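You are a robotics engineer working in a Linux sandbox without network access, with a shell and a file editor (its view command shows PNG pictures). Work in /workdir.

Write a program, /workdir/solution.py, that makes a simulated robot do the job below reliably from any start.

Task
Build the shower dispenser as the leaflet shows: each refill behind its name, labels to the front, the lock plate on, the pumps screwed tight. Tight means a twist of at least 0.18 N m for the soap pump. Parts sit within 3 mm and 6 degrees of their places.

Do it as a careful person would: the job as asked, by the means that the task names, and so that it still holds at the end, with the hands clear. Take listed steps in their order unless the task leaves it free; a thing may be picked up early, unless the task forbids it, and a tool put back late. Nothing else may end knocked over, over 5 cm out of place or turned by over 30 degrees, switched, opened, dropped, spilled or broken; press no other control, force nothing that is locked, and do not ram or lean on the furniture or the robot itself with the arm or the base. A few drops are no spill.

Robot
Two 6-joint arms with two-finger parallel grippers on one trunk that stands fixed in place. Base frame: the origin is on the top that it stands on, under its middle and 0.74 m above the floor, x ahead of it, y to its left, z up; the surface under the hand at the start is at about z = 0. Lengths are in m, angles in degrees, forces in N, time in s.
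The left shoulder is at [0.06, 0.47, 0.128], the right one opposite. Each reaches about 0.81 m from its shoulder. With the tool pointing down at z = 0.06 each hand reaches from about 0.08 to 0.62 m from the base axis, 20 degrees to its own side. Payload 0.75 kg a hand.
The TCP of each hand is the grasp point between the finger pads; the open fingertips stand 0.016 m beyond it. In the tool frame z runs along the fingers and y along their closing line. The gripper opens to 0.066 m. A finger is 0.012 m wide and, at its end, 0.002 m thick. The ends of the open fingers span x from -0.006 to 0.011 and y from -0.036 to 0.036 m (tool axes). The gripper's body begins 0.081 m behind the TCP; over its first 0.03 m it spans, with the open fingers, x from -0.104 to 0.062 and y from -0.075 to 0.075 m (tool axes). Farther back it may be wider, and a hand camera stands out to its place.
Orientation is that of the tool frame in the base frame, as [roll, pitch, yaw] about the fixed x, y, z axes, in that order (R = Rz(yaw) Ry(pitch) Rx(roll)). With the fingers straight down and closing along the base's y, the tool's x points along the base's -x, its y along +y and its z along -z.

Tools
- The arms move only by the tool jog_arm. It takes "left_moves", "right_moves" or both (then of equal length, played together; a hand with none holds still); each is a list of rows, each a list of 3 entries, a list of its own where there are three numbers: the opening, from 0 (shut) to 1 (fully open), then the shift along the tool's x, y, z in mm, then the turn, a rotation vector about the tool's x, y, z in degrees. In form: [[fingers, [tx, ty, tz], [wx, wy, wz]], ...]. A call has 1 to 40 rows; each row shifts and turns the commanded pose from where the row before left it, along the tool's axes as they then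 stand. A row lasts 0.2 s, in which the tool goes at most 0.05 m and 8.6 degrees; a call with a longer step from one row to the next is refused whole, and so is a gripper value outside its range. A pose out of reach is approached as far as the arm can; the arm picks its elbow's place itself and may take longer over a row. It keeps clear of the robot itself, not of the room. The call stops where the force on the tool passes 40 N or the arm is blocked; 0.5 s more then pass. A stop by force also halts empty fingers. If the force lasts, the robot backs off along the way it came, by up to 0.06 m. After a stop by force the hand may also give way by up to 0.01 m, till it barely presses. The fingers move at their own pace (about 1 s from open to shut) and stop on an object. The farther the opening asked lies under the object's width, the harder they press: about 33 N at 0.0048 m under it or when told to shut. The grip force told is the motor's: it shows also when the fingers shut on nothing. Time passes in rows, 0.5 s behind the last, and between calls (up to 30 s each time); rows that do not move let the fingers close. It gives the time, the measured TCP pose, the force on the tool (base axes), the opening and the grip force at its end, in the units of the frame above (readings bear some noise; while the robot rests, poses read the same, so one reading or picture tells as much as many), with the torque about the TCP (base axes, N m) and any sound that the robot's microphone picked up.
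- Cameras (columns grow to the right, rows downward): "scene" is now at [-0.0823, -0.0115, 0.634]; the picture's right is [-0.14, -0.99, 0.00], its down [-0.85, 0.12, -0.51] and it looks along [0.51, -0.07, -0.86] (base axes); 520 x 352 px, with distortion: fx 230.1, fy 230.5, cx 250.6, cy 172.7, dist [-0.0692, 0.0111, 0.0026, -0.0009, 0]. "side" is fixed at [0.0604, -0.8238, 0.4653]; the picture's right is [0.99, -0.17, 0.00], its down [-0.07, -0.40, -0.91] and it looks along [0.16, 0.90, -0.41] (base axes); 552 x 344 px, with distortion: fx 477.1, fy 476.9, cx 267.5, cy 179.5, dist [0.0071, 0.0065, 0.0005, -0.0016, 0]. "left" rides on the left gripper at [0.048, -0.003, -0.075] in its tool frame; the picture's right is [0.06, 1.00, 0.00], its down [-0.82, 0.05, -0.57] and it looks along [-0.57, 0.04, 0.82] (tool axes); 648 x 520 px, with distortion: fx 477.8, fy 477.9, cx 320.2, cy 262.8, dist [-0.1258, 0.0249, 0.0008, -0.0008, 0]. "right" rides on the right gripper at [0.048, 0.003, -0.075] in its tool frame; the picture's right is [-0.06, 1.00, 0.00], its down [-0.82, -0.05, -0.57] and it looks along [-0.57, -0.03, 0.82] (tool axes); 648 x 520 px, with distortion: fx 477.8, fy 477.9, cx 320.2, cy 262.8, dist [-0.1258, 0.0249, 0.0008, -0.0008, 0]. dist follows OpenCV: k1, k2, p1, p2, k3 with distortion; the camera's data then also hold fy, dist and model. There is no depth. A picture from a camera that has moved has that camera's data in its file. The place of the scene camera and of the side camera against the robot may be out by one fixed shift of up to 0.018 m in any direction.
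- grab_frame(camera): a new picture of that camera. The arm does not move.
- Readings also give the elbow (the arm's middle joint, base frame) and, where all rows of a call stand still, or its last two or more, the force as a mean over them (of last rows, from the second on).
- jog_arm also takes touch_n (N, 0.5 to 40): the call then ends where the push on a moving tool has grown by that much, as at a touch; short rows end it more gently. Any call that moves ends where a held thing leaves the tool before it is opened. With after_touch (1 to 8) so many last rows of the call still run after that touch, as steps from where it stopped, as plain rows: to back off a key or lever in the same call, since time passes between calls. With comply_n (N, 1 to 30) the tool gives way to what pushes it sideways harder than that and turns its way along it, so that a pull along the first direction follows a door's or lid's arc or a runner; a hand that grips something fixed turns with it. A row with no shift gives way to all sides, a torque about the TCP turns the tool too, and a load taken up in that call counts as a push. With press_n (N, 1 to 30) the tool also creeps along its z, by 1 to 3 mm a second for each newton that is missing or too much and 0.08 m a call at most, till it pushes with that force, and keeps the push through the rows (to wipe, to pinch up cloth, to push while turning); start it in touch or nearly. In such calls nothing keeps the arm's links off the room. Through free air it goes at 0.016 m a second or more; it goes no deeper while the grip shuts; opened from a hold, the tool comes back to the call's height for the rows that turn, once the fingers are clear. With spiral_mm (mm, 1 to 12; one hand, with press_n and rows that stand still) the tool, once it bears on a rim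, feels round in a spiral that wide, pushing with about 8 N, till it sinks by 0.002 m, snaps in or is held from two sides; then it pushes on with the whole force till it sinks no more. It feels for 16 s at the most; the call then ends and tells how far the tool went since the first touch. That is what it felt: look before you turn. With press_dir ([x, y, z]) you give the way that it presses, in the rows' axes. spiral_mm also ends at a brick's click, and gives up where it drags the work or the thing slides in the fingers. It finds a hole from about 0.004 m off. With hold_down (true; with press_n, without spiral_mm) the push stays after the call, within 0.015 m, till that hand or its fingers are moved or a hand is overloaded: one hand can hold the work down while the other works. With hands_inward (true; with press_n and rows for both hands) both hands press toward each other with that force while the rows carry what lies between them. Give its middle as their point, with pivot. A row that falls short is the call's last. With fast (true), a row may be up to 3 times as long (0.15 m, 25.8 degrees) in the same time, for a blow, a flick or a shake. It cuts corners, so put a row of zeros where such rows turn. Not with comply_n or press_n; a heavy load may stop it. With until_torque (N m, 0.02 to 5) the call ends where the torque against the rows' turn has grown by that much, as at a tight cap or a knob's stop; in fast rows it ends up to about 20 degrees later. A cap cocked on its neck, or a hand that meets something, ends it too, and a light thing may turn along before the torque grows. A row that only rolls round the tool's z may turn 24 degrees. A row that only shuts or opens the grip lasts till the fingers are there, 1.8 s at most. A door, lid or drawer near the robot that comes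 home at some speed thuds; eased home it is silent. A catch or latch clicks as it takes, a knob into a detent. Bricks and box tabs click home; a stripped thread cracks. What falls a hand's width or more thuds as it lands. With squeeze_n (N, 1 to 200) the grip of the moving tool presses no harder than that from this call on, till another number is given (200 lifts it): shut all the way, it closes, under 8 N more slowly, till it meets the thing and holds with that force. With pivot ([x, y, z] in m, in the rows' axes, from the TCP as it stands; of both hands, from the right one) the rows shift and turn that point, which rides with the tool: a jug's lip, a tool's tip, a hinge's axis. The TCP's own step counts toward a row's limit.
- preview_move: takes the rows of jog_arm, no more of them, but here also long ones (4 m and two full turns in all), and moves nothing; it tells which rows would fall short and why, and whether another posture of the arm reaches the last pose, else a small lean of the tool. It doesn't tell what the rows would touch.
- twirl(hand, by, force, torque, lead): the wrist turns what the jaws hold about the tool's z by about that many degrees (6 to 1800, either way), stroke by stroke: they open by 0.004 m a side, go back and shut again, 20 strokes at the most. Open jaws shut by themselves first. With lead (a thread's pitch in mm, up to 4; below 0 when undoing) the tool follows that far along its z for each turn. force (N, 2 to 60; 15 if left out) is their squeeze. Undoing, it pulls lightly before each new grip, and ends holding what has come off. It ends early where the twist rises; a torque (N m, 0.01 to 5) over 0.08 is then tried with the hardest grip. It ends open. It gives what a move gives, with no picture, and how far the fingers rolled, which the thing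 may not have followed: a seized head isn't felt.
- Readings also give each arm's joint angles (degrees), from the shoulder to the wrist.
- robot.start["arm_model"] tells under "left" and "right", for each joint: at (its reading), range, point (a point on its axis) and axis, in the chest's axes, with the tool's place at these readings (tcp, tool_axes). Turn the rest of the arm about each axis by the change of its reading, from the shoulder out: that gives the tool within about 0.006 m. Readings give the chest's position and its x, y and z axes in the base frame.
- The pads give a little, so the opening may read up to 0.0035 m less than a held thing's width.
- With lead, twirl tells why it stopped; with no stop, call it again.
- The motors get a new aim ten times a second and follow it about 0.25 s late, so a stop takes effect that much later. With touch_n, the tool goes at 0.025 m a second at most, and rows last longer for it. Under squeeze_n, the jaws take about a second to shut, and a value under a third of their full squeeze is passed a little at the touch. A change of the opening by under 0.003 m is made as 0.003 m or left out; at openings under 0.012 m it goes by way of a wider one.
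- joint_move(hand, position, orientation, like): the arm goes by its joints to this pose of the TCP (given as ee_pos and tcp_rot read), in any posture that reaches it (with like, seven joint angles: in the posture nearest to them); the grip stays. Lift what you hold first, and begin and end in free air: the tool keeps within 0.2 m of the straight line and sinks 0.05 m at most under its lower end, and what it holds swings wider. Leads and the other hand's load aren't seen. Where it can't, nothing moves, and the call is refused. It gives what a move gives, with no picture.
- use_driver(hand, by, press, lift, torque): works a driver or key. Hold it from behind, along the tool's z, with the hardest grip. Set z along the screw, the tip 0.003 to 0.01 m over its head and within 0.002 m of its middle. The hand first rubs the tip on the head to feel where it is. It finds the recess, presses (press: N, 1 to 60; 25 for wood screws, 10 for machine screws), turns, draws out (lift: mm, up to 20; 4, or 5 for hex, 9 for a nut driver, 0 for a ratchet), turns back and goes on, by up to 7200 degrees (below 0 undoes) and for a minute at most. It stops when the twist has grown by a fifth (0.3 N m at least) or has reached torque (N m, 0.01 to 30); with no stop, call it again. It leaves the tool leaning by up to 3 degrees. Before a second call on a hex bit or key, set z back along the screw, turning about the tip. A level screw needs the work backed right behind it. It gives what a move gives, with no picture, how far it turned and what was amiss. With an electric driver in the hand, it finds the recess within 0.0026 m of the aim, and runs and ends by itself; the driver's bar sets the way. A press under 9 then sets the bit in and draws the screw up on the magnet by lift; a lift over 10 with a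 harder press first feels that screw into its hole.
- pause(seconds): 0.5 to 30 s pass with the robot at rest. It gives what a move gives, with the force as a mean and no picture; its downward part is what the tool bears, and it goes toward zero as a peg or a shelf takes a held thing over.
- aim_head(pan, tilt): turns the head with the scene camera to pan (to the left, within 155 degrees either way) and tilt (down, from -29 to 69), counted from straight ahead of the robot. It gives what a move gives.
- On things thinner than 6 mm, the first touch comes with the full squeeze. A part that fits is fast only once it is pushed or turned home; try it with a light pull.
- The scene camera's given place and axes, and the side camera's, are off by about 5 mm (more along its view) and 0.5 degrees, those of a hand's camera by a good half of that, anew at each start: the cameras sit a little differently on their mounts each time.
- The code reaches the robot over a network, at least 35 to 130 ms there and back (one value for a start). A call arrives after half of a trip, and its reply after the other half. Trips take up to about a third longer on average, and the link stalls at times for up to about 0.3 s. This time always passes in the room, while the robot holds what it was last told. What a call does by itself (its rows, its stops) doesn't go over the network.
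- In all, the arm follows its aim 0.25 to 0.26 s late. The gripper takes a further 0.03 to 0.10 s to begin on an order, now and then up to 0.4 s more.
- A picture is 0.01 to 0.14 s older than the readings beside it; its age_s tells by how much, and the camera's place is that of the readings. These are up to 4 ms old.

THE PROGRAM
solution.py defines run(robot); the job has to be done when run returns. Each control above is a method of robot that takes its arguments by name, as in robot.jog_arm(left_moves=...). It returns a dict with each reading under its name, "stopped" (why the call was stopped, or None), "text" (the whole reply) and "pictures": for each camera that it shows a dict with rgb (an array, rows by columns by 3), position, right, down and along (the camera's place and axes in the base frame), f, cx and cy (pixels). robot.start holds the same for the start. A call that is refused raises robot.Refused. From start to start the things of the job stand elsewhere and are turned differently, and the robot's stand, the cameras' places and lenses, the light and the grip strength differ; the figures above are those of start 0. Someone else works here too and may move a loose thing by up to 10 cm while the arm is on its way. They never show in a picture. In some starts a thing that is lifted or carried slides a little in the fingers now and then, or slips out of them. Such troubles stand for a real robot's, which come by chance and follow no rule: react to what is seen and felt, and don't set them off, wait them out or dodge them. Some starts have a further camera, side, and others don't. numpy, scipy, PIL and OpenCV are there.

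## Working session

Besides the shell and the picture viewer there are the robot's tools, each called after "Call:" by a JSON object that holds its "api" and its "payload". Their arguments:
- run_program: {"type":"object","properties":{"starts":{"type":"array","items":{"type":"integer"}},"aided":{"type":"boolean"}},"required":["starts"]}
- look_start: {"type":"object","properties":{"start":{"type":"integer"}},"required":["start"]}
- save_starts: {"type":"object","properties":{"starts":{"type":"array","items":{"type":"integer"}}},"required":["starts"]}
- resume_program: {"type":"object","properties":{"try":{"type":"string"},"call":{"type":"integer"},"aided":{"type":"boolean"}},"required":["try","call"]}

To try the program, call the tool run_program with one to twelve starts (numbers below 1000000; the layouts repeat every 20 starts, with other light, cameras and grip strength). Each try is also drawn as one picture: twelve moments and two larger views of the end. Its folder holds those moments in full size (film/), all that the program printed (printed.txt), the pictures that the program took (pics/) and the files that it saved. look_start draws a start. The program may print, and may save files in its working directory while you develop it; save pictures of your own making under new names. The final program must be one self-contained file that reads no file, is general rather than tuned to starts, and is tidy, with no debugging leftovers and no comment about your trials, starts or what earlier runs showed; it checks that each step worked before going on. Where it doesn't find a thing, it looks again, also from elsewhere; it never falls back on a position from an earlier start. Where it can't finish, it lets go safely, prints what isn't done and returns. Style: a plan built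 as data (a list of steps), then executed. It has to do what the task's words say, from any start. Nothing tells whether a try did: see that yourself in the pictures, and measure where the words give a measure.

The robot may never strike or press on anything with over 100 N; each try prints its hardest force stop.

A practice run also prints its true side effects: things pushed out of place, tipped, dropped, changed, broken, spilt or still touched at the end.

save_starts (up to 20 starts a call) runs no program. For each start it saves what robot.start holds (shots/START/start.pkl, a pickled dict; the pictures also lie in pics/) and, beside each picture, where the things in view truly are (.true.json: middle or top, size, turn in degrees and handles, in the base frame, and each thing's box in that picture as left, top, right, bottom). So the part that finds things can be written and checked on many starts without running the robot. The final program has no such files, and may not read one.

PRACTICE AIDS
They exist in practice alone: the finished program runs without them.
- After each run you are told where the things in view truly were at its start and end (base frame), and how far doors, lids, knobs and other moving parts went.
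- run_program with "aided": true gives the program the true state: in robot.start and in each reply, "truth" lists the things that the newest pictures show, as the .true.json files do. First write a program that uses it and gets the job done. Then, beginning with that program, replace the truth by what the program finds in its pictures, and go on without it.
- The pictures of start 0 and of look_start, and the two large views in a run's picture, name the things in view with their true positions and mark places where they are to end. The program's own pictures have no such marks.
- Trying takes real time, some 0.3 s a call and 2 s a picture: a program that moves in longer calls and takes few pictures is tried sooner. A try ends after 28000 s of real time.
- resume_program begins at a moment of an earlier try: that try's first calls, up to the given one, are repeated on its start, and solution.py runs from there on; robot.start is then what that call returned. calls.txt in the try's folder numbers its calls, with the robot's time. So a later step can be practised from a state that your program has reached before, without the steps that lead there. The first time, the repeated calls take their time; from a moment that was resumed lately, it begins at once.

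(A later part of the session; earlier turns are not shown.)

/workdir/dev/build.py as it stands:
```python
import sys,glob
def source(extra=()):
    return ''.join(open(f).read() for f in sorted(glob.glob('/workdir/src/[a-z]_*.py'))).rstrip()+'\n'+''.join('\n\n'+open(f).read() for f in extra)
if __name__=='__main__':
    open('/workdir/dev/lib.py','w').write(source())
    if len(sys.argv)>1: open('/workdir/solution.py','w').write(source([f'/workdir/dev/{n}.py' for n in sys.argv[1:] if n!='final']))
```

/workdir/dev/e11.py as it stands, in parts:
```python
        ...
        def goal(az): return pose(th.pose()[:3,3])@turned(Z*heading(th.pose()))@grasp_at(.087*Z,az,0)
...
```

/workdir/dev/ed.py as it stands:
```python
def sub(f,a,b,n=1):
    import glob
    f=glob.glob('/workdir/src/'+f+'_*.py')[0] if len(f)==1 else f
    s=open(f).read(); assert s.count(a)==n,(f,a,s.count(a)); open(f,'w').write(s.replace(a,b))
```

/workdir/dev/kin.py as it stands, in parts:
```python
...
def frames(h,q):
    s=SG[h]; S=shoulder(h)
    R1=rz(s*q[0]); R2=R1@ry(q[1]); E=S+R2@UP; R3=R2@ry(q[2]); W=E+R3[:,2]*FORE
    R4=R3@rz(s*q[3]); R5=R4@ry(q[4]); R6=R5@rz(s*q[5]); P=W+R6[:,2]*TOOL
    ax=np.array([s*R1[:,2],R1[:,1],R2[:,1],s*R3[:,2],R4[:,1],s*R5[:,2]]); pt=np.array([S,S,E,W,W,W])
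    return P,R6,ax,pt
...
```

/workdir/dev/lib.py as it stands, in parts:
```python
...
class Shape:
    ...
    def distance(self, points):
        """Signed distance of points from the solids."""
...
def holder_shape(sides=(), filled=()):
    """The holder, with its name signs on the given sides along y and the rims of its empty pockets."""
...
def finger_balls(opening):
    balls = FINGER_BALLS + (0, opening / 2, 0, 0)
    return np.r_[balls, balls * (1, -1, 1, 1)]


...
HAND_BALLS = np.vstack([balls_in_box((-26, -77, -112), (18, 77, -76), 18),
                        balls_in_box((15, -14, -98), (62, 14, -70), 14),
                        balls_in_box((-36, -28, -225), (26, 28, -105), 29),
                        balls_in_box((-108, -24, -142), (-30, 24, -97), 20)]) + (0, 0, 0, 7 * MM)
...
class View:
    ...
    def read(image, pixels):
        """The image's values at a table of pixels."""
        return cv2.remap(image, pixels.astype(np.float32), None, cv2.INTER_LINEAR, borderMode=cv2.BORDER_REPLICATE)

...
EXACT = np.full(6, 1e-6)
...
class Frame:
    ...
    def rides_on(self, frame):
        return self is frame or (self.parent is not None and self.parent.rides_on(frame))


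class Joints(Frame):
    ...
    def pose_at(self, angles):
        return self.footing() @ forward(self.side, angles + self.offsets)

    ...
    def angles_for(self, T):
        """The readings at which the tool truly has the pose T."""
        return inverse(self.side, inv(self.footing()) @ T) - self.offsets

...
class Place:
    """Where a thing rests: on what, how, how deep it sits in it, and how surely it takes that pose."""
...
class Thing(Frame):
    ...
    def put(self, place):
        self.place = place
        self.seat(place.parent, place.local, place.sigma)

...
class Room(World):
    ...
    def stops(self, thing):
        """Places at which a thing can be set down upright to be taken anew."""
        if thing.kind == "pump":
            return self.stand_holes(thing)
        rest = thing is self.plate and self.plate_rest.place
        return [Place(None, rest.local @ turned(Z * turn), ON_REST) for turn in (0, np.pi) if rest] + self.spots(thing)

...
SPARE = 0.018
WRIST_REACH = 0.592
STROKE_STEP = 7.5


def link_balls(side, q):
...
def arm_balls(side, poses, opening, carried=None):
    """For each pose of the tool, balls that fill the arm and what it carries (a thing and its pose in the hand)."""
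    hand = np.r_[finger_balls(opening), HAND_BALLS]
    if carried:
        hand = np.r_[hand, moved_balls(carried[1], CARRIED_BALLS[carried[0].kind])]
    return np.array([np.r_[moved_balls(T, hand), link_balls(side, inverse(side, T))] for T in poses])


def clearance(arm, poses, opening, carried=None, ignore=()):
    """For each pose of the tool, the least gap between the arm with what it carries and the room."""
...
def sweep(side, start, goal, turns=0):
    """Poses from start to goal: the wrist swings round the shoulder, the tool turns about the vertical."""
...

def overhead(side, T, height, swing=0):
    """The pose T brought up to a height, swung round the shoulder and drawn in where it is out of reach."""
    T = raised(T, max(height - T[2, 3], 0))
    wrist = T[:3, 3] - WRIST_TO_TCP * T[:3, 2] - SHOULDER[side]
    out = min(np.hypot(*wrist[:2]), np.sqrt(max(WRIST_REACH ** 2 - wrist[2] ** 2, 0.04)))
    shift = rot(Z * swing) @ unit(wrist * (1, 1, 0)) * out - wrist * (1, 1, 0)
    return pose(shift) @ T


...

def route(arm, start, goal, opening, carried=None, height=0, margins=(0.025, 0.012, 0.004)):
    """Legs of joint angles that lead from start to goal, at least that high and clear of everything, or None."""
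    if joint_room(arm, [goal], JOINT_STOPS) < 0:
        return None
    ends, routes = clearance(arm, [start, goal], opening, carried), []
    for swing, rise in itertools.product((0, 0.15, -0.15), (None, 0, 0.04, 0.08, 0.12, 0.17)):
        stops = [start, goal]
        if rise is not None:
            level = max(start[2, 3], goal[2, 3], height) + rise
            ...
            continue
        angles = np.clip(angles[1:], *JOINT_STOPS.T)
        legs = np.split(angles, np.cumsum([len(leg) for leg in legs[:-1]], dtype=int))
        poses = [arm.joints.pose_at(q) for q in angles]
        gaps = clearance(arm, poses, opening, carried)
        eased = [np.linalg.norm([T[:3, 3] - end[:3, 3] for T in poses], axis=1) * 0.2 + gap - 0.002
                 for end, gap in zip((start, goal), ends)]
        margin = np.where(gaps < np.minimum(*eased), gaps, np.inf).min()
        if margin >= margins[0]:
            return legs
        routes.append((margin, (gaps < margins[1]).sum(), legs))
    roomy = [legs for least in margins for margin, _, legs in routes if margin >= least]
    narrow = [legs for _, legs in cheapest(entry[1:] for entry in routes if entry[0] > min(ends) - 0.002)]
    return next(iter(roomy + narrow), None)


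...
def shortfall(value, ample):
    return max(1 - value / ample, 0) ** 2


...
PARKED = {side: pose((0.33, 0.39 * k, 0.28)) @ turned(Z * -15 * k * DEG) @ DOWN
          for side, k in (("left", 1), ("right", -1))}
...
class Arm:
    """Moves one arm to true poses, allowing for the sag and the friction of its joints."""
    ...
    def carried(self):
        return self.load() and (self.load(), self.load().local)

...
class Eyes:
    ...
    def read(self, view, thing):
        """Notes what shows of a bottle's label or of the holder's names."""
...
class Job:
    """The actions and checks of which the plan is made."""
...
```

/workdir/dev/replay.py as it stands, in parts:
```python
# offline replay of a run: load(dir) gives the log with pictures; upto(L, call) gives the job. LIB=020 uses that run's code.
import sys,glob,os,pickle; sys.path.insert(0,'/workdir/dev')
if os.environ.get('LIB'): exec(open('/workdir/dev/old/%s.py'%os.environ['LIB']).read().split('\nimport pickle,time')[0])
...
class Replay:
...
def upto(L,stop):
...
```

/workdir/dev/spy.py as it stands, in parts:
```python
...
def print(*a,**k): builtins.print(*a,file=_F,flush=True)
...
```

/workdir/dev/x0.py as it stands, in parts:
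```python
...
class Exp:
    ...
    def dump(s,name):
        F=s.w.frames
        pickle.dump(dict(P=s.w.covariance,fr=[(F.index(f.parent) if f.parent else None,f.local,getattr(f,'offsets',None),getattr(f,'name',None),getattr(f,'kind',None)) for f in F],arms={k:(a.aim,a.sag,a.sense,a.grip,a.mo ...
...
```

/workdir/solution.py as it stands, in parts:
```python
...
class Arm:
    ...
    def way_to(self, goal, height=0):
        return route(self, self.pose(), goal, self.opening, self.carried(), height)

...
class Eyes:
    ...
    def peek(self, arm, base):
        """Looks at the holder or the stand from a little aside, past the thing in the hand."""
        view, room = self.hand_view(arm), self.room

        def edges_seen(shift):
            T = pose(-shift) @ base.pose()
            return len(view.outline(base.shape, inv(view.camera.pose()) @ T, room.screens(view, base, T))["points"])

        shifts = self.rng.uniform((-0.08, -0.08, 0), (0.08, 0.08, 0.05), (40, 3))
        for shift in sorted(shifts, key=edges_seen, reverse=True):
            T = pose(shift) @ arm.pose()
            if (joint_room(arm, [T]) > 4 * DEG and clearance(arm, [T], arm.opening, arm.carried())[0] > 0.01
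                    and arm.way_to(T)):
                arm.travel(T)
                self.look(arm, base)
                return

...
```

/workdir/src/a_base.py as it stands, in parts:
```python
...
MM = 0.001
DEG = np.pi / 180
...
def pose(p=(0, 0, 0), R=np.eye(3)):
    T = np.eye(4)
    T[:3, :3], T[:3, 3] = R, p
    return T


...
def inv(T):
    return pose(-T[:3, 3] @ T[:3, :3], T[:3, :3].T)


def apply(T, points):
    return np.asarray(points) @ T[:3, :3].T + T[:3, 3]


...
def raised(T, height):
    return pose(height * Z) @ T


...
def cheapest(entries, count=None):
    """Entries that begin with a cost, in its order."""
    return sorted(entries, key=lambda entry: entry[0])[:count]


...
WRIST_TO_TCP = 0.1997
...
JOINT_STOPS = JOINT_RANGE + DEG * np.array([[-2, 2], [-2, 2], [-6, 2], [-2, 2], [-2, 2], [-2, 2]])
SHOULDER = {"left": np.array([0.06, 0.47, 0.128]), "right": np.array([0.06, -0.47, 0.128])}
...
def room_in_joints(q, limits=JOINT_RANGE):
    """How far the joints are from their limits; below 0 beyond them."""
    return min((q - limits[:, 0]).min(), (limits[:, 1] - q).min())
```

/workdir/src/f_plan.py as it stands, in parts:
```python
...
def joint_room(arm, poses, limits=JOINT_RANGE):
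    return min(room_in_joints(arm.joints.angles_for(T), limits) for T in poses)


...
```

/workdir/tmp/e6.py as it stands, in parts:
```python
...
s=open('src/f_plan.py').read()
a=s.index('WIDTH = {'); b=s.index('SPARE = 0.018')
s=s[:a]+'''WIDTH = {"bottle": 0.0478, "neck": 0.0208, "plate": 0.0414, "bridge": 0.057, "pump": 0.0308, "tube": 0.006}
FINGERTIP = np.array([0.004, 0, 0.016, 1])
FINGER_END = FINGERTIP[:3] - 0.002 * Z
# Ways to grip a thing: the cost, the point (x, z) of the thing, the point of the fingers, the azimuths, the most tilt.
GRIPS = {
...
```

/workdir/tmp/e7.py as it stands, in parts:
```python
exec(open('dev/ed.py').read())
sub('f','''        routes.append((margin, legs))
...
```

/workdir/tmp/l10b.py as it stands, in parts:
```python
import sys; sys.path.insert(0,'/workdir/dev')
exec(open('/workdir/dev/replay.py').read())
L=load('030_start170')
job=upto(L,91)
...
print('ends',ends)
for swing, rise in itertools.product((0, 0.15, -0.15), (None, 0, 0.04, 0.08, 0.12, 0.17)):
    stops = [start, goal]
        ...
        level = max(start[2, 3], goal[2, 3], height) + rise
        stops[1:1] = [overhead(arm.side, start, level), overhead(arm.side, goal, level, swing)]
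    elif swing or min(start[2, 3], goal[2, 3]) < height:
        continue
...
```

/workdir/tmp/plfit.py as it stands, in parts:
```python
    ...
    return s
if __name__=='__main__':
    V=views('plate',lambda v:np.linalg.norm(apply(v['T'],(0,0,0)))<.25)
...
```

```bash
cd /workdir; export OMP_NUM_THREADS=1 OPENBLAS_NUM_THREADS=1; cat src/d_world.py | sed -n 1,212p; df -h /workdir | tail -1
```

```text
# ---------------------------------------------------------------- what is known of the room

PLAY = spread(0.4, 0.4, 0.4, 0.1, 0.1, 0.06)
EXACT = np.full(6, 1e-6)
PAD = np.array([0.002, 0, 0.008])
HOVER = 0.014


class Frame:
    """An uncertain pose relative to a parent frame (the table if there is none)."""

    def __init__(self, world, parent, local, sigma):
        self.world, self.prior = world, (local, sigma)
        self.index = world.enrol(self)
        self.seat(parent, local, sigma)

    def seat(self, parent, local, sigma):
        """Gives the frame a new place, unrelated to what was known of it."""
        self.parent, self.local = parent, local
        self.world.covariance[self.index, :] = self.world.covariance[:, self.index] = 0
        self.loosen(sigma)

    def reset(self):
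        self.seat(self.parent, *self.prior)

    def loosen(self, sigma):
        self.world.covariance[self.index, self.index] += np.diag(sigma ** 2)

    def pose(self):
        return self.parent.pose() @ self.local if self.parent else self.local

    def own_motion(self):
        return adjoint(self.pose())

    def jacobian(self):
        """How the frame moves with each unknown of the world."""
        J = self.parent.jacobian() if self.parent else np.zeros((6, len(self.world.covariance)))
        J[:, self.index] = self.own_motion()
        return J

    def correct(self, change):
        self.local = self.local @ exp(change)

    def root(self):
        return self.parent.root() if self.parent else self

    def rides_on(self, frame):
        return self is frame or (self.parent is not None and self.parent.rides_on(frame))


class Joints(Frame):
    """The end of an arm; its unknowns are the offsets of the joints' readings."""

    def __init__(self, world, side):
        self.side, self.offsets, self.angles = side, np.zeros(6), np.zeros(6)
        foot = Frame(world, None, pose(SHOULDER[side]), spread(5, 5, 3, 0.4, 0.4, 0.1))
        super().__init__(world, foot, np.eye(4), DEG * np.array([0.7, 0.6, 0.6, 2.5, 2.5, 2.5]))

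    def reset(self):
        super().reset()
        self.offsets = np.zeros(6)

    def footing(self):
        return self.parent.pose() @ pose(-SHOULDER[self.side])

    def pose_at(self, angles):
        return self.footing() @ forward(self.side, angles + self.offsets)

    def pose(self):
        return self.pose_at(self.angles)

    def angles_for(self, T):
        """The readings at which the tool truly has the pose T."""
        return inverse(self.side, inv(self.footing()) @ T) - self.offsets

    def own_motion(self):
        _, axes, points = chain(self.side, self.angles + self.offsets)
        return adjoint(self.footing()) @ np.c_[np.cross(points, axes), axes].T

    def correct(self, change):
        self.offsets = self.offsets + change


@dataclass(eq=False)
class Place:
    """Where a thing rests: on what, how, how deep it sits in it, and how surely it takes that pose."""
    parent: Frame | None
    local: np.ndarray
    sigma: np.ndarray
    depth: float = 0
    cost: float = 0

    def pose(self):
        return self.parent.pose() @ self.local if self.parent else self.local

    def hover(self):
        return raised(self.pose(), self.depth + HOVER)


class Thing(Frame):
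    """A thing in the room."""

    def __init__(self, world, name, kind, shape):
        self.name, self.kind, self.shape = name, kind, shape
        self.place, self.strayed = None, False
        super().__init__(world, None, np.eye(4), EXACT)

    def put(self, place):
        self.place = place
        self.seat(place.parent, place.local, place.sigma)

    def lose(self):
        self.local, self.place, self.parent = self.pose(), None, None
        self.strayed = self.kind in CARRIED_BALLS

    def reset(self):
        if self.kind not in ("fixture", "wall") and not self.parent:
            self.place = None

    def held(self):
        return self.parent is not None and not isinstance(self.parent, Thing)

    def play(self, sigma):
        """The covariance of doubts along the table's axes; in a hand, along the tool's and about the pads."""
        return doubt_from(inv(self.local) @ pose(PAD), sigma) if self.held() else level_doubt(self.pose(), sigma)

    def loosen(self, sigma):
        self.world.covariance[self.index, self.index] += self.play(sigma)

    def slides(self):
        """Motions by which a held thing may have slid between the pads."""
        down = -unit(self.parent.pose()[2, :3] * (1, 0, 1))
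        return [log(inv(self.local) @ pose(slide * MM * down) @ about(PAD, Y * turn * DEG) @ self.local)
                for slide in range(-9, 19, 3) for turn in range(-8, 9, 4)]

    def middle(self):
        return apply(self.pose(), self.shape.centre())


def doubt_from(T, sigma):
    """The covariance of doubts along the axes of T, in the frame that T is given in."""
    return adjoint(T) * sigma ** 2 @ adjoint(T).T


def level_doubt(T, sigma):
    """The covariance, in the frame T, of doubts along the table's axes."""
    return doubt_from(pose(R=T[:3, :3].T), sigma)


class World:
    """A Kalman filter over the errors of arms and cameras and the poses of the things."""

    def __init__(self):
        self.frames, self.covariance = [], np.zeros((0, 0))

    def enrol(self, frame):
        self.frames.append(frame)
        self.covariance = np.pad(self.covariance, (0, 6))
        return slice(len(self.covariance) - 6, len(self.covariance))

    def state(self):
        return self.covariance.copy(), [vars(frame).copy() for frame in self.frames]

    def restore(self, state):
        self.covariance = state[0].copy()
        for frame, values in zip(self.frames, state[1]):
            vars(frame).update(values)

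    def things(self):
        return [frame for frame in self.frames if isinstance(frame, Thing) and frame.place]

    @staticmethod
    def relation(frame, camera):
        """The frame's pose as the camera sees it, and how that changes with the unknowns."""
        T = frame.pose()
        return inv(camera.pose()) @ T, adjoint(inv(T)) @ (frame.jacobian() - camera.jacobian())

    def doubt(self, frame, camera):
        J = self.relation(frame, camera)[1]
        return J @ self.covariance @ J.T + FLATNESS

    def vagueness(self, place, thing):
        """How unsure it is where a place is, as seen from a thing: the largest level deviation."""
        A = adjoint(inv(place.local))[:2]
        return np.sqrt(np.linalg.eigvalsh(A @ self.doubt(place.parent, thing) @ A.T)[-1])

    def screens(self, view, thing, T=None):
        """The other things, each with the way from the camera's frame to its own, were the thing at T."""
        eye = view.camera.pose()
        moved = eye if T is None else thing.pose() @ inv(T) @ eye
        return [(other.shape, inv(other.pose()) @ (moved if other.rides_on(thing) else eye))
                for other in self.things() if other is not thing and other.kind != "wall"]

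    def fit(self, view, thing, extra=np.zeros(6), guesses=()):
        return view.fit(thing.shape, self.relation(thing, view.camera)[0],
                        self.doubt(thing, view.camera) + thing.play(extra), self.screens(view, thing), guesses)

    def learn(self, frame, camera, fit):
        """Takes a fit of the frame's shape into the filter."""
        H, done = fit["information"], np.zeros(len(self.covariance))
        for _ in range(3):
            T, J = self.relation(frame, camera)
            cross = self.covariance @ J.T
            gain = cross @ np.linalg.inv(np.eye(6) + H @ (J @ cross + FLATNESS))
            change = gain @ (fit["slope"] + H @ (log(inv(T) @ fit["pose"]) + J @ done)) - done
            for other in self.frames:
                other.correct(change[other.index])
            done += change
        self.covariance -= gain @ H @ cross.T
        self.covariance = (self.covariance + self.covariance.T) / 2


/dev/vda        252G  7.8G   74G  10% /
```

```bash
cd /workdir; export OMP_NUM_THREADS=1 OPENBLAS_NUM_THREADS=1; mkdir -p tmp/routes; cat > tmp/rt1.py <<'E'
# replays a run and keeps, for each travel, a light copy of the world for route experiments
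import sys; sys.path.insert(0,'/workdir/dev')
exec(open('/workdir/dev/replay.py').read())
name=sys.argv[1]
L=load(name)
out=[]
_tr=Arm.travel
def travel(s,goal,height=0):
    load_=s.load()
    out.append(dict(call=s.robot.i,side=s.side,start=s.pose(),goal=goal,height=height,opening=s.opening,
        offsets=s.joints.offsets.copy(),foot=s.joints.parent.local.copy(),angles=s.joints.angles.copy(),
        load=load_ and (load_.name,load_.local.copy()), parkgoal=goal is PARKED[s.side],
        things=[(s.world.frames.index(t),t.name,t.pose(),t.parent is s.tool) for t in s.world.things()]))
    return _tr(s,goal,height)
Arm.travel=travel
upto(L,1e9)
pickle.dump(out,open(f'/workdir/tmp/routes/{name}.pkl','wb'))
print(name,len(out))
E
python dev/build.py; (for s in 160 161 162 163 164 165 166 167 168 169 170 171; do echo 030_start$s; done) | timeout 570 xargs -P2 -n1 python tmp/rt1.py 2>&1 | tail -30
```

```text
The shampoo pump is screwed on by 778 degrees, with 0.47 N m.
The conditioner pump is screwed on by 746 degrees, with 0.48 N m.
The body wash pump is screwed on by 727 degrees, with 0.37 N m.
The dispenser is built.
030_start164 63
The body wash pump is screwed on by 746 degrees, with 0.48 N m.
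The conditioner pump is screwed on by 743 degrees, with 0.43 N m.
The shampoo pump is screwed on by 745 degrees, with 0.51 N m.
The dispenser is built.
030_start165 57
The shampoo pump is screwed on by 744 degrees, with 0.39 N m.
The conditioner pump is screwed on by 726 degrees, with 0.35 N m.
The body wash pump is screwed on by 729 degrees, with 0.42 N m.
The dispenser is built.
030_start166 54
The body wash pump is screwed on by 729 degrees, with 0.38 N m.
The conditioner pump is screwed on by 745 degrees, with 0.59 N m.
The shampoo pump is screwed on by 728 degrees, with 0.34 N m.
The dispenser is built.
030_start167 56
The shampoo pump is screwed on by 744 degrees, with 0.46 N m.
The conditioner pump is screwed on by 747 degrees, with 0.63 N m.
The body wash pump is screwed on by 728 degrees, with 0.31 N m.
The dispenser is built.
030_start168 63
The body wash pump is screwed on by 727 degrees, with 0.37 N m.
The conditioner pump is screwed on by 762 degrees, with 0.45 N m.
The shampoo pump is screwed on by 728 degrees, with 0.31 N m.
The dispenser is built.
030_start169 60
```

```bash
cd /workdir; export OMP_NUM_THREADS=1 OPENBLAS_NUM_THREADS=1; (for s in 170 171; do echo 030_start$s; done) | timeout 570 xargs -P2 -n1 python tmp/rt1.py 2>&1 | tail -3
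cat > tmp/rt2.py <<'E'
# evaluates the route function on the kept travels
import sys,time; sys.path.insert(0,'/workdir/dev')
exec(open('/workdir/dev/replay.py').read())
L=load('030_start170')
job=Job(Replay(L)); room=job.room; arms={a.side:a for a in job.arms}
def setup(e):
    arm=arms[e['side']]
    for t in room.frames:
        if isinstance(t,Thing): t.place=None; t.parent=None
    arm.joints.offsets=e['offsets']; arm.joints.parent.local=e['foot']; arm.joints.angles=e['angles']
    for i,n,T,held in e['things']:
        t=room.frames[i]
        t.put(Place(arm.tool,e['load'][1],EXACT) if held else Place(None,T,EXACT))
    room.holder.shape=holder_shape()
    return arm
def judge(arm,e,legs):
    qs=np.vstack([e['angles']]+list(legs))
    fine=np.vstack([np.linspace(a,b,3,endpoint=False) for a,b in zip(qs,qs[1:])]+[qs[-1:]])
    poses=[arm.joints.pose_at(q) for q in fine]
    gaps=clearance(arm,poses,e['opening'],arm.carried())
    eased=[np.linalg.norm([T[:3,3]-end[:3,3] for T in poses],axis=1)*0.2+g-0.002 for end,g in ((poses[0],gaps[0]),(poses[-1],gaps[-1]))]
    m=np.where(gaps<np.minimum(*eased),gaps,np.inf)
    i=m.argmin()
    if not np.isfinite(m[i]): return 1,'',gaps[0],gaps[-1],len(qs)
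    balls=arm_balls(arm.side,[poses[i]],e['opening'],arm.carried())[0]
    best=(balls[:,2]-balls[:,3]).min(),'table',(balls[:,2]-balls[:,3]).argmin()
    for t in room.things():
        if not t.rides_on(arm.tool):
            d=t.shape.distance(apply(inv(t.pose()),balls[:,:3]))-balls[:,3]
            if d.min()<best[0]: best=d.min(),t.name,d.argmin()
    nf=len(finger_balls(0.01)); nh=nf+len(HAND_BALLS)
    part='finger' if best[2]<nf else 'hand' if best[2]<nh else 'link' if best[2]>=len(balls)-14 else 'load'
    return m[i],f'{part}-{best[1]} at {i}/{len(fine)}',gaps[0],gaps[-1],len(qs)
if __name__=='__main__':
    tot=0; t0=time.process_time(); rows=0; cpu=0
    for f in sorted(glob.glob('/workdir/tmp/routes/*.pkl')):
        for e in pickle.load(open(f,'rb')):
            arm=setup(e); tot+=1
            t1=time.process_time()
            legs=route(arm,e['start'],e['goal'],e['opening'],arm.carried(),e['height'])
            cpu+=time.process_time()-t1
            if legs is None: print(f[-16:-4],e['call'],'NONE'); continue
            m,what,g0,g1,n=judge(arm,e,legs); rows+=n
            if m<0.013: print(f[-16:-4],e['call'],e['side'],e['load'] and e['load'][0],'margin %.1f'%(m/MM),what,'ends %.0f %.0f'%(g0/MM,g1/MM),flush=True)
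    print(tot,'travels, rows',rows,'cpu',cpu)
E
timeout 560 python tmp/rt2.py > tmp/rt_old.txt 2>&1; cat tmp/rt_old.txt
```

```text
The body wash pump is screwed on by 728 degrees, with 0.34 N m.
The dispenser is built.
030_start170 68
030_start160 165 left body wash margin 3.4 load-holder at 11/52 ends 15 18
030_start160 354 right pump margin 12.7 link-right wall at 6/58 ends 15 15
030_start160 454 right pump margin 11.2 load-holder at 39/46 ends 12 15
030_start161 245 left body wash margin 12.3 load-holder at 11/16 ends 49 16
030_start162 452 right pump margin 12.0 load-body wash at 28/31 ends 14 15
030_start163 120 left None margin 9.1 link-left wall at 6/43 ends 16 19
030_start163 205 left shampoo margin 2.5 load-holder at 16/31 ends 18 27
030_start163 482 right pump margin 12.6 load-body wash at 34/37 ends 13 15
030_start164 134 left shampoo margin 5.9 load-holder at 9/40 ends 13 30
030_start165 33 left None margin 6.4 link-left wall at 57/106 ends 65 38
030_start165 92 left conditioner margin 5.9 load-holder at 36/64 ends 19 16
030_start165 175 left lock plate margin 10.3 finger-conditioner at 39/46 ends 11 13
030_start165 452 right None margin 12.6 finger-pump at 6/43 ends 22 20
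030_start170 81 left None margin 8.3 finger-holder at 30/82 ends 23 9
030_start170 91 left conditioner margin 4.4 load-holder at 35/67 ends 15 16
030_start170 140 left conditioner margin 9.2 load-shampoo at 64/163 ends 21 14
030_start170 208 left shampoo margin 12.0 load-holder at 32/43 ends 35 16
030_start171 72 right body wash margin 13.0 load-holder at 12/28 ends 14 41
729 travels, rows 14791 cpu 23.84882612100002
```

```bash
cd /workdir; export OMP_NUM_THREADS=1 OPENBLAS_NUM_THREADS=1; cp -r src tmp/src030; cat dev/ed.py; cat > tmp/e.py <<'E'
exec(open('dev/ed.py').read())
sub('f','''def overhead(side, T, height, swing=0):
    """The pose T brought up to a height, swung round the shoulder and drawn in where it is out of reach."""
    T = raised(T, max(height - T[2, 3], 0))
    wrist = T[:3, 3] - WRIST_TO_TCP * T[:3, 2] - SHOULDER[side]
    out = min(np.hypot(*wrist[:2]), np.sqrt(max(WRIST_REACH ** 2 - wrist[2] ** 2, 0.04)))
''','''def overhead(side, T, height, swing=0, stretch=0):
    """The pose T brought up to a height and swung round the shoulder, the wrist so far out but within reach."""
    T = raised(T, max(height - T[2, 3], 0))
    wrist = T[:3, 3] - WRIST_TO_TCP * T[:3, 2] - SHOULDER[side]
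    out = np.clip(np.hypot(*wrist[:2]), stretch, np.sqrt(max(WRIST_REACH ** 2 - wrist[2] ** 2, 0.04)))
''')
sub('f','''def route(arm, start, goal, opening, carried=None, height=0, margins=(0.025, 0.012, 0.004)):''','''def route(arm, start, goal, opening, carried=None, height=0):''')
sub('f','''    for swing, rise in itertools.product((0, 0.15, -0.15), (None, 0, 0.04, 0.08, 0.12, 0.17)):''',
'''    for (swing, stretch), rise in itertools.product(DETOURS, (None, 0, 0.04, 0.08, 0.12, 0.17)):''')
sub('f','''            stops[1:1] = [overhead(arm.side, start, level), overhead(arm.side, goal, level, swing)]
        elif swing or min(''','''            stops[1:1] = [overhead(arm.side, start, level, 0, stretch), overhead(arm.side, goal, level, swing, stretch)]
        elif swing or stretch or min(''')
sub('f','''        if margin >= margins[0]:
            return legs
        routes.append((margin, (gaps < margins[1]).sum(), legs))
    roomy = [legs for least in margins for margin, _, legs in routes if margin >= least]
    narrow = [legs for _, legs in cheapest(entry[1:] for entry in routes if entry[0] > min(ends) - 0.002)]
    return next(iter(roomy + narrow), None)
''','''        if margin >= ROOMY:
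            return legs
        if margin > min(0.004, min(ends) - 0.002):
            routes.append((sum(shortfall(gap, ROOMY) ** 2 for gap in gaps), legs))
    return next((legs for _, legs in cheapest(routes)), None)
''')
sub('f','''WRIST_REACH = 0.592
''','''WRIST_REACH = 0.592
ROOMY = 0.025
DETOURS = ((0, 0), (0, 0.28), (0.15, 0), (-0.15, 0), (0, 0.34))
''')
E
python tmp/e.py; python dev/build.py; timeout 560 python tmp/rt2.py > tmp/rt_new.txt 2>&1; cat tmp/rt_new.txt
```

```text
def sub(f,a,b,n=1):
    import glob
    f=glob.glob('/workdir/src/'+f+'_*.py')[0] if len(f)==1 else f
    s=open(f).read(); assert s.count(a)==n,(f,a,s.count(a)); open(f,'w').write(s.replace(a,b))
030_start160 165 left body wash margin 3.4 load-holder at 11/64 ends 15 18
030_start163 205 left shampoo margin 5.4 load-holder at 9/40 ends 18 27
030_start164 134 left shampoo margin 6.8 load-holder at 13/22 ends 13 30
030_start165 175 left lock plate margin 10.5 finger-mast at 2/64 ends 11 13
729 travels, rows 14978 cpu 25.188986245999995
```

```bash
cd /workdir; export OMP_NUM_THREADS=1 OPENBLAS_NUM_THREADS=1; cat > tmp/rt3.py <<'E'
import sys
src=open('/workdir/tmp/rt2.py').read().split("if __name__")[0]; exec(src)
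for nm,call in (('030_start160',165),('030_start163',205),('030_start164',134)):
    e=[e for e in pickle.load(open(f'/workdir/tmp/routes/{nm}.pkl','rb')) if e['call']==call][0]
    arm=setup(e); start,goal,opening,carried,height=e['start'],e['goal'],e['opening'],arm.carried(),e['height']
    print(nm,call,start[:3,3],goal[:3,3],np.round(e['angles']/DEG),np.round(arm.joints.angles_for(goal)/DEG))
    legs=route(arm,start,goal,opening,carried,height)
    for leg in legs:
        for q in leg:
            P=arm.joints.pose_at(q); print('   ',np.round((P@carried[1])[:3,3]*1000).astype(int),round(clearance(arm,[P],opening,carried)[0]*1000),np.round(q/DEG))
        print('   --')
    for (swing, stretch), rise in itertools.product(DETOURS[:2], (None, 0, 0.04, 0.08, 0.12, 0.17)):
        stops = [start, goal]
        if rise is not None:
            level = max(start[2, 3], goal[2, 3], height) + rise
            stops[1:1] = [overhead(arm.side, start, level,0,stretch), overhead(arm.side, goal, level, swing,stretch)]
        for turns in (0, 1, -1):
            legs = [sweep(arm.side, a, b, turns * (i == len(stops) // 2 - 1)) for i, (a, b) in enumerate(itertools.pairwise(stops))]
            angles = np.array([arm.joints.angles_for(T) for T in sum(legs, [start])])
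            if room_in_joints(angles) > -20 * DEG and abs(np.diff(angles, axis=0)).max() < 30 * DEG: break
        else:
            print(swing,stretch,rise,'no'); continue
        angles = np.clip(angles[1:], *JOINT_STOPS.T)
        gaps = clearance(arm, [arm.joints.pose_at(q) for q in angles], opening, carried)
        print(swing,stretch,rise,np.round(gaps*1000).astype(int).tolist())
E
python tmp/rt3.py
```

```text
030_start160 165 [ 0.36 -0.    0.14] [0.43 0.05 0.15] [ -56.   38.   51.   -5.   83. -138.] [ -46.   39.   47.   -7.   87. -128.]
    [352   0  74] 13 [ -56.   36.   50.   -5.   86. -138.]
    [348   6  96] 9 [ -56.   34.   49.   -5.   89. -139.]
    [345  12 117] 6 [ -56.   33.   47.   -5.   92. -139.]
    [341  17 138] 6 [ -56.   32.   44.   -5.   95. -139.]
    [337  23 159] 23 [ -56.   32.   40.   -5.   99. -140.]
    [333  29 181] 44 [ -56.   32.   36.   -5.  104. -141.]
   --
    [349  40 181] 43 [ -54.   32.   36.   -6.  104. -138.]
    [364  53 181] 43 [ -52.   32.   36.   -6.  104. -136.]
    [379  66 181] 44 [ -49.   32.   36.   -6.  104. -134.]
    [394  79 181] 48 [ -47.   32.   36.   -7.  105. -132.]
    [407  93 181] 58 [ -45.   32.   36.   -7.  105. -129.]
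    [421 108 181] 72 [ -42.   32.   36.   -7.  105. -127.]
    [433 123 181] 80 [ -40.   32.   36.   -8.  106. -125.]
    [446 138 181] 62 [ -38.   32.   37.   -8.  106. -123.]
   --
    [445 126 163] 55 [ -39.   32.   40.   -7.  102. -123.]
    [443 113 146] 48 [ -40.   33.   42.   -7.   99. -124.]
    [441 101 129] 41 [ -41.   33.   44.   -7.   96. -125.]
    [439  88 112] 35 [ -43.   35.   45.   -7.   94. -126.]
    [437  75  95] 29 [ -44.   36.   46.   -7.   91. -127.]
    [434  62  78] 24 [ -45.   38.   47.   -7.   89. -127.]
    [431  49  61] 18 [ -46.   39.   47.   -7.   87. -128.]
   --
0 0 None [6, 0, 6, 19, 18]
0 0 0 [18, 6, 0, 8, 19, 18, 18]
0 0 0.04 [18, 18, 6, 0, 10, 22, 34, 28, 18]
0 0 0.08 [15, 12, 13, 14, 5, 3, 6, 13, 26, 26, 27, 31, 18]
0 0 0.12 [13, 9, 6, 6, 23, 44, 44, 43, 44, 45, 51, 34, 22, 22, 24, 29, 18]
0 0 0.17 [11, 4, 0, 7, 30, 53, 80, 80, 80, 80, 80, 80, 80, 61, 40, 24, 19, 21, 27, 18]
0 0.28 None [6, 0, 6, 19, 18]
0 0.28 0 [18, 6, 0, 8, 19, 18, 18]
0 0.28 0.04 [18, 18, 6, 0, 10, 22, 34, 28, 18]
0 0.28 0.08 [15, 12, 13, 14, 5, 3, 6, 13, 26, 26, 27, 31, 18]
0 0.28 0.12 [13, 9, 6, 6, 23, 44, 44, 43, 44, 45, 51, 34, 22, 22, 24, 29, 18]
0 0.28 0.17 [11, 4, 0, 7, 30, 53, 80, 80, 80, 80, 80, 80, 80, 61, 40, 24, 19, 21, 27, 18]
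030_start163 205 [ 0.38 -0.03  0.14] [0.43 0.04 0.18] [-54.  38.  51. -10.  73.  36.] [-45.  34.  51. -12.  80.  44.]
    [377 -24  80] 12 [-54.  37.  50. -10.  77.  35.]
    [373 -18 105] 7 [-54.  36.  47. -10.  80.  34.]
    [369 -13 129] 5 [-54.  35.  44. -10.  84.  34.]
    [365  -8 153] 18 [-54.  35.  40. -10.  89.  33.]
    [361  -3 177] 40 [-54.  35.  33. -10.  94.  32.]
   --
    [377   9 177] 40 [-52.  35.  33. -10.  95.  34.]
    [392  21 177] 40 [-49.  35.  33. -11.  95.  36.]
    [406  34 177] 43 [-47.  35.  33. -12.  95.  38.]
    [420  48 177] 49 [-45.  35.  33. -12.  96.  40.]
   --
    [423  45 157] 35 [-45.  34.  40. -12.  91.  41.]
    [425  42 137] 27 [-45.  34.  44. -12.  87.  42.]
    [428  40 117] 27 [-45.  34.  48. -12.  83.  43.]
    [431  37  97] 27 [-45.  34.  51. -12.  80.  44.]
   --
0 0 None [6, -1, 6, 17, 27]
0 0 0 [18, 18, 3, 1, 15, 27, 27]
0 0 0.04 [16, 14, 15, 15, 5, 5, 18, 32, 30, 27]
0 0 0.08 [12, 7, 5, 18, 40, 40, 40, 43, 49, 35, 27, 27, 27]
0 0 0.12 [10, 4, -1, 11, 34, 58, 80, 80, 80, 80, 80, 66, 48, 32, 23, 25, 27]
0 0 0.17 [9, 1, -6, 4, 26, 47, 69, 80, 80, 80, 80, 80, 80, 80, 80, 80, 75, 53, 34, 22, 24, 27]
0 0.28 None [6, -1, 6, 17, 27]
0 0.28 0 [18, 18, 3, 1, 15, 27, 27]
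0 0.28 0.04 [16, 14, 15, 15, 5, 5, 18, 32, 30, 27]
0 0.28 0.08 [12, 7, 5, 18, 40, 40, 40, 43, 49, 35, 27, 27, 27]
0 0.28 0.12 [10, 4, -1, 11, 34, 58, 80, 80, 80, 80, 80, 66, 48, 32, 23, 25, 27]
0 0.28 0.17 [9, 1, -6, 4, 26, 47, 69, 80, 80, 80, 80, 80, 80, 80, 80, 80, 75, 53, 34, 22, 24, 27]
030_start164 134 [0.4  0.08 0.14] [0.47 0.13 0.18] [ -48.   34.   56.   -4.   89. -124.] [ -39.   43.   32.   -4.  104. -115.]
    [401  80  75] 13 [ -48.   34.   52.   -4.   93. -124.]
    [401  80  96] 13 [ -48.   35.   47.   -4.   98. -124.]
   --
    [415  69  96] 20 [ -47.   42.   35.   -4.  103. -123.]
   --
    [431  82  96] 8 [ -45.   42.   34.   -4.  103. -121.]
    [445  96  96] 9 [ -43.   42.   34.   -4.  104. -119.]
    [460 110  96] 20 [ -41.   43.   33.   -4.  104. -117.]
    [473 125  96] 30 [ -39.   43.   32.   -4.  104. -115.]
   --
0 0 None [1, -3, 7, 18, 30]
0 0 0 [13, 13, 1, -5, 6, 16, 27, 30]
0 0 0.04 [12, 12, 14, 15, 2, 0, 6, 16, 22, 30]
0 0 0.08 [10, 7, 6, 18, 40, 39, 39, 39, 43, 25, 16, 22, 30]
0 0 0.12 [8, 3, 2, 13, 36, 59, 80, 80, 80, 80, 80, 64, 43, 24, 15, 21, 30]
0 0 0.17 [8, 1, 1, 10, 31, 53, 75, 80, 80, 80, 80, 80, 80, 80, 80, 80, 80, 60, 40, 22, 13, 20, 30]
0 0.28 None [1, -3, 7, 18, 30]
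0 0.28 0 [13, 13, 1, -5, 6, 16, 27, 30]
0 0.28 0.04 [12, 12, 14, 15, 2, 0, 6, 16, 22, 30]
0 0.28 0.08 [10, 7, 6, 18, 40, 39, 39, 39, 43, 25, 16, 22, 30]
0 0.28 0.12 [8, 3, 2, 13, 36, 59, 80, 80, 80, 80, 80, 64, 43, 24, 15, 21, 30]
0 0.28 0.17 [8, 1, 1, 10, 31, 53, 75, 80, 80, 80, 80, 80, 80, 80, 80, 80, 80, 60, 40, 22, 13, 20, 30]
```

```bash
cd /workdir; for a in "160 140 185" "163 180 225" "164 110 150"; do set -- $a; echo "== $1"; awk -v a=$2 -v b=$3 '/^#/{n=substr($1,2)+0} n>=a&&n<=b' runs/030_start$1/spy.txt | cut -c1-170; done
```

```text
== 160
#143   lowered [-0.39 -0.45  2.26 -0.82  0.25  0.18] [3.5, -2.4, 1.2]
#144   see *condi 0.75{0.4 0.5 0.3 0.2 t1/1} pump 0.75 pump 0.70 shamp 0.65
#147   see pump 0.59 pump 0.81 *condi 0.87{0.7 -0.2 -0.1 -0.5 t0/0} shamp 0.90 pump  0.18 lock  0.95 holde 0.91
#147   set [ 0.32  0.21 -0.17  0.09 -0.02 -0.47]
#147 t=254 cpu=55 STEP put the body wash behind its name
#147  pick body wash left tilt 10
#151   see *body  0.66{-0.3 0.2 -0.1 0.5 t0/0} lock  0.65 holde 0.81
#155   see *body  0.68{-0.3 0.2 -0.1 0.4 t0/0} lock  0.61
#159   see *body  0.70{0.3 -0.3 0.0 0.6 t1/1} lock  0.66
#159   picked 0.0476 in hand [-0.24  0.71 -0.47 -0.35  0.07  0.05]
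#159  set_down body wash on holder [355.27  -3.66  14.1 ]
#163   see *body  0.88{0.2 0.0 0.4 -0.1 t0/0}
#164   vague 1.13
#164   peek
#169   see body  0.86 *holde 0.70{0.8 0.3 0.1 -0.1 t0/0}
#173   see *body  0.87{0.4 0.5 0.9 0.3 t0/1}
#173   lower from [ 0.13  0.33 41.77  0.42 -0.18  0.37]
#182   lowered [-0.59  1.02 -0.65  0.6   0.23  0.18] [1.8, -2.7, 12.1]
#183   see *body  0.85{0.8 1.0 -0.4 0.1 t0/0} *holde 0.57{0.6 -0.1 0.1 -0.0 t0/0}
== 163
#181   lowered [ 1.    0.55 -0.22  0.06 -0.5  -0.02] [1.5, 1.0, 7.6]
#182   see *condi 0.79{0.0 0.3 0.9 -0.1 t0/0} pump 0.79
#185   see pump 0.67 *condi 0.91{0.0 -0.2 0.9 0.3 t0/0} pump  0.42 body  0.63
#185   set [ 0.18  0.7   0.97 -0.09  0.25  0.23]
#185 t=301 cpu=69 STEP put the shampoo behind its name
#185  pick shampoo left tilt 20
#189   see *shamp 0.81{-0.6 -0.3 0.1 -0.5 t0/0}
#192   see *shamp 0.79{-0.6 -0.2 0.1 -0.5 t0/0}
#199   see *shamp 0.89{0.0 -0.1 0.6 0.3 t1/1}
#199   picked 0.0475 in hand [-0.23 -0.1   1.04 -0.22  0.11  0.32]
#199  set_down shampoo on holder [377.9  -28.44  13.75]
#203   see pump 0.72 *shamp 0.88{-0.5 0.5 1.8 0.2 t1/1} lock  0.95
#204   vague 1.23
#204   peek
#209   see shamp 0.64 *holde 0.85{0.2 0.3 -0.2 -0.3 t0/0} body  0.80 pump 0.63
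#219   see pump 0.77 *shamp 0.88{-0.1 0.9 1.9 0.5 t1/1} pump  0.59 lock  0.99
#219   lower from [ 1.08  1.36 38.25  1.18 -0.39 -0.2 ]
== 164
#110   lowered [-0.54 -1.21  0.2  -0.63  0.27 -0.47] [2.5, -3.8, 6.9]
#111   see *condi 0.86{0.8 4.6 0.4 0.8 t0/0}
#114   see *condi 0.88{0.9 4.3 0.4 0.8 t0/0} holde 0.97
#114   set [-0.61 -0.58  0.35 -0.31 -0.02 -0.48]
#114 t=202 cpu=52 STEP put the shampoo behind its name
#114  pick shampoo left tilt 0
#118   see *shamp 0.89{-1.4 5.6 -0.1 0.2 t0/0}
#123   see *shamp 0.84{-1.4 5.6 -0.1 0.3 t0/0}
#128   see *shamp 0.92{-0.4 4.7 0.6 0.1 t1/1}
#128   picked 0.0475 in hand [-0.32 -0.14  0.89 -0.18 -0.04  0.07]
#128  set_down shampoo on holder [398.63  76.3   13.9 ]
#132   see *shamp 0.92{0.3 4.6 0.4 0.6 t0/0}
#133   vague 1.35
#133   peek
#138   see shamp 0.91 *holde 0.80{0.7 4.7 -0.0 0.2 t0/0}
#147   see *shamp 0.92{0.2 3.9 0.6 0.1 t0/0}
#147   lower from [ 0.47 -0.01 38.72  0.33  0.06 -0.15]
```

```bash
cd /workdir; export OMP_NUM_THREADS=1 OPENBLAS_NUM_THREADS=1; cat > tmp/e.py <<'E'
exec(open('dev/ed.py').read())
sub('h','''            T = pose(shift) @ arm.pose()
            if (joint_room(arm, [T]) > 4 * DEG and clearance(arm, [T], arm.opening, arm.carried())[0] > 0.01
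                    and arm.way_to(T)):
                arm.travel(T)
''','''            way = sweep(arm.side, arm.pose(), pose(shift) @ arm.pose())
            if joint_room(arm, way[-1:]) > 4 * DEG and clearance(arm, way, arm.opening, arm.carried()).min() > 0.011:
                arm.travel(way[-1])
''')
E
python tmp/e.py; cat dev/build.py; python dev/build.py dbg spy; cp solution.py dev/old/031.py; awk 'length>120' src/*.py; grep -n -A32 "^def route" src/f_plan.py
```

```text
import sys,glob
def source(extra=()):
    return ''.join(open(f).read() for f in sorted(glob.glob('/workdir/src/[a-z]_*.py'))).rstrip()+'\n'+''.join('\n\n'+open(f).read() for f in extra)
if __name__=='__main__':
    open('/workdir/dev/lib.py','w').write(source())
    if len(sys.argv)>1: open('/workdir/solution.py','w').write(source([f'/workdir/dev/{n}.py' for n in sys.argv[1:] if n!='final']))
101:def route(arm, start, goal, opening, carried=None, height=0):
102-    """Legs of joint angles that lead from start to goal, at least that high and clear of everything, or None."""
103-    if joint_room(arm, [goal], JOINT_STOPS) < 0:
104-        return None
105-    ends, routes = clearance(arm, [start, goal], opening, carried), []
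106-    for (swing, stretch), rise in itertools.product(DETOURS, (None, 0, 0.04, 0.08, 0.12, 0.17)):
107-        stops = [start, goal]
108-        if rise is not None:
109-            level = max(start[2, 3], goal[2, 3], height) + rise
110-            stops[1:1] = [overhead(arm.side, start, level, 0, stretch), overhead(arm.side, goal, level, swing, stretch)]
111-        elif swing or stretch or min(start[2, 3], goal[2, 3]) < height:
112-            continue
113-        for turns in (0, 1, -1):
114-            legs = [sweep(arm.side, a, b, turns * (i == len(stops) // 2 - 1))
115-                    for i, (a, b) in enumerate(itertools.pairwise(stops))]
116-            angles = np.array([arm.joints.angles_for(T) for T in sum(legs, [start])])
117-            if room_in_joints(angles) > -20 * DEG and abs(np.diff(angles, axis=0)).max() < 30 * DEG:
118-                break
119-        else:
120-            continue
121-        angles = np.clip(angles[1:], *JOINT_STOPS.T)
122-        legs = np.split(angles, np.cumsum([len(leg) for leg in legs[:-1]], dtype=int))
123-        poses = [arm.joints.pose_at(q) for q in angles]
124-        gaps = clearance(arm, poses, opening, carried)
125-        eased = [np.linalg.norm([T[:3, 3] - end[:3, 3] for T in poses], axis=1) * 0.2 + gap - 0.002
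126-                 for end, gap in zip((start, goal), ends)]
127-        margin = np.where(gaps < np.minimum(*eased), gaps, np.inf).min()
128-        if margin >= ROOMY:
129-            return legs
130-        if margin > min(0.004, min(ends) - 0.002):
131-            routes.append((sum(shortfall(gap, ROOMY) ** 2 for gap in gaps), legs))
132-    return next((legs for _, legs in cheapest(routes)), None)
133-
```

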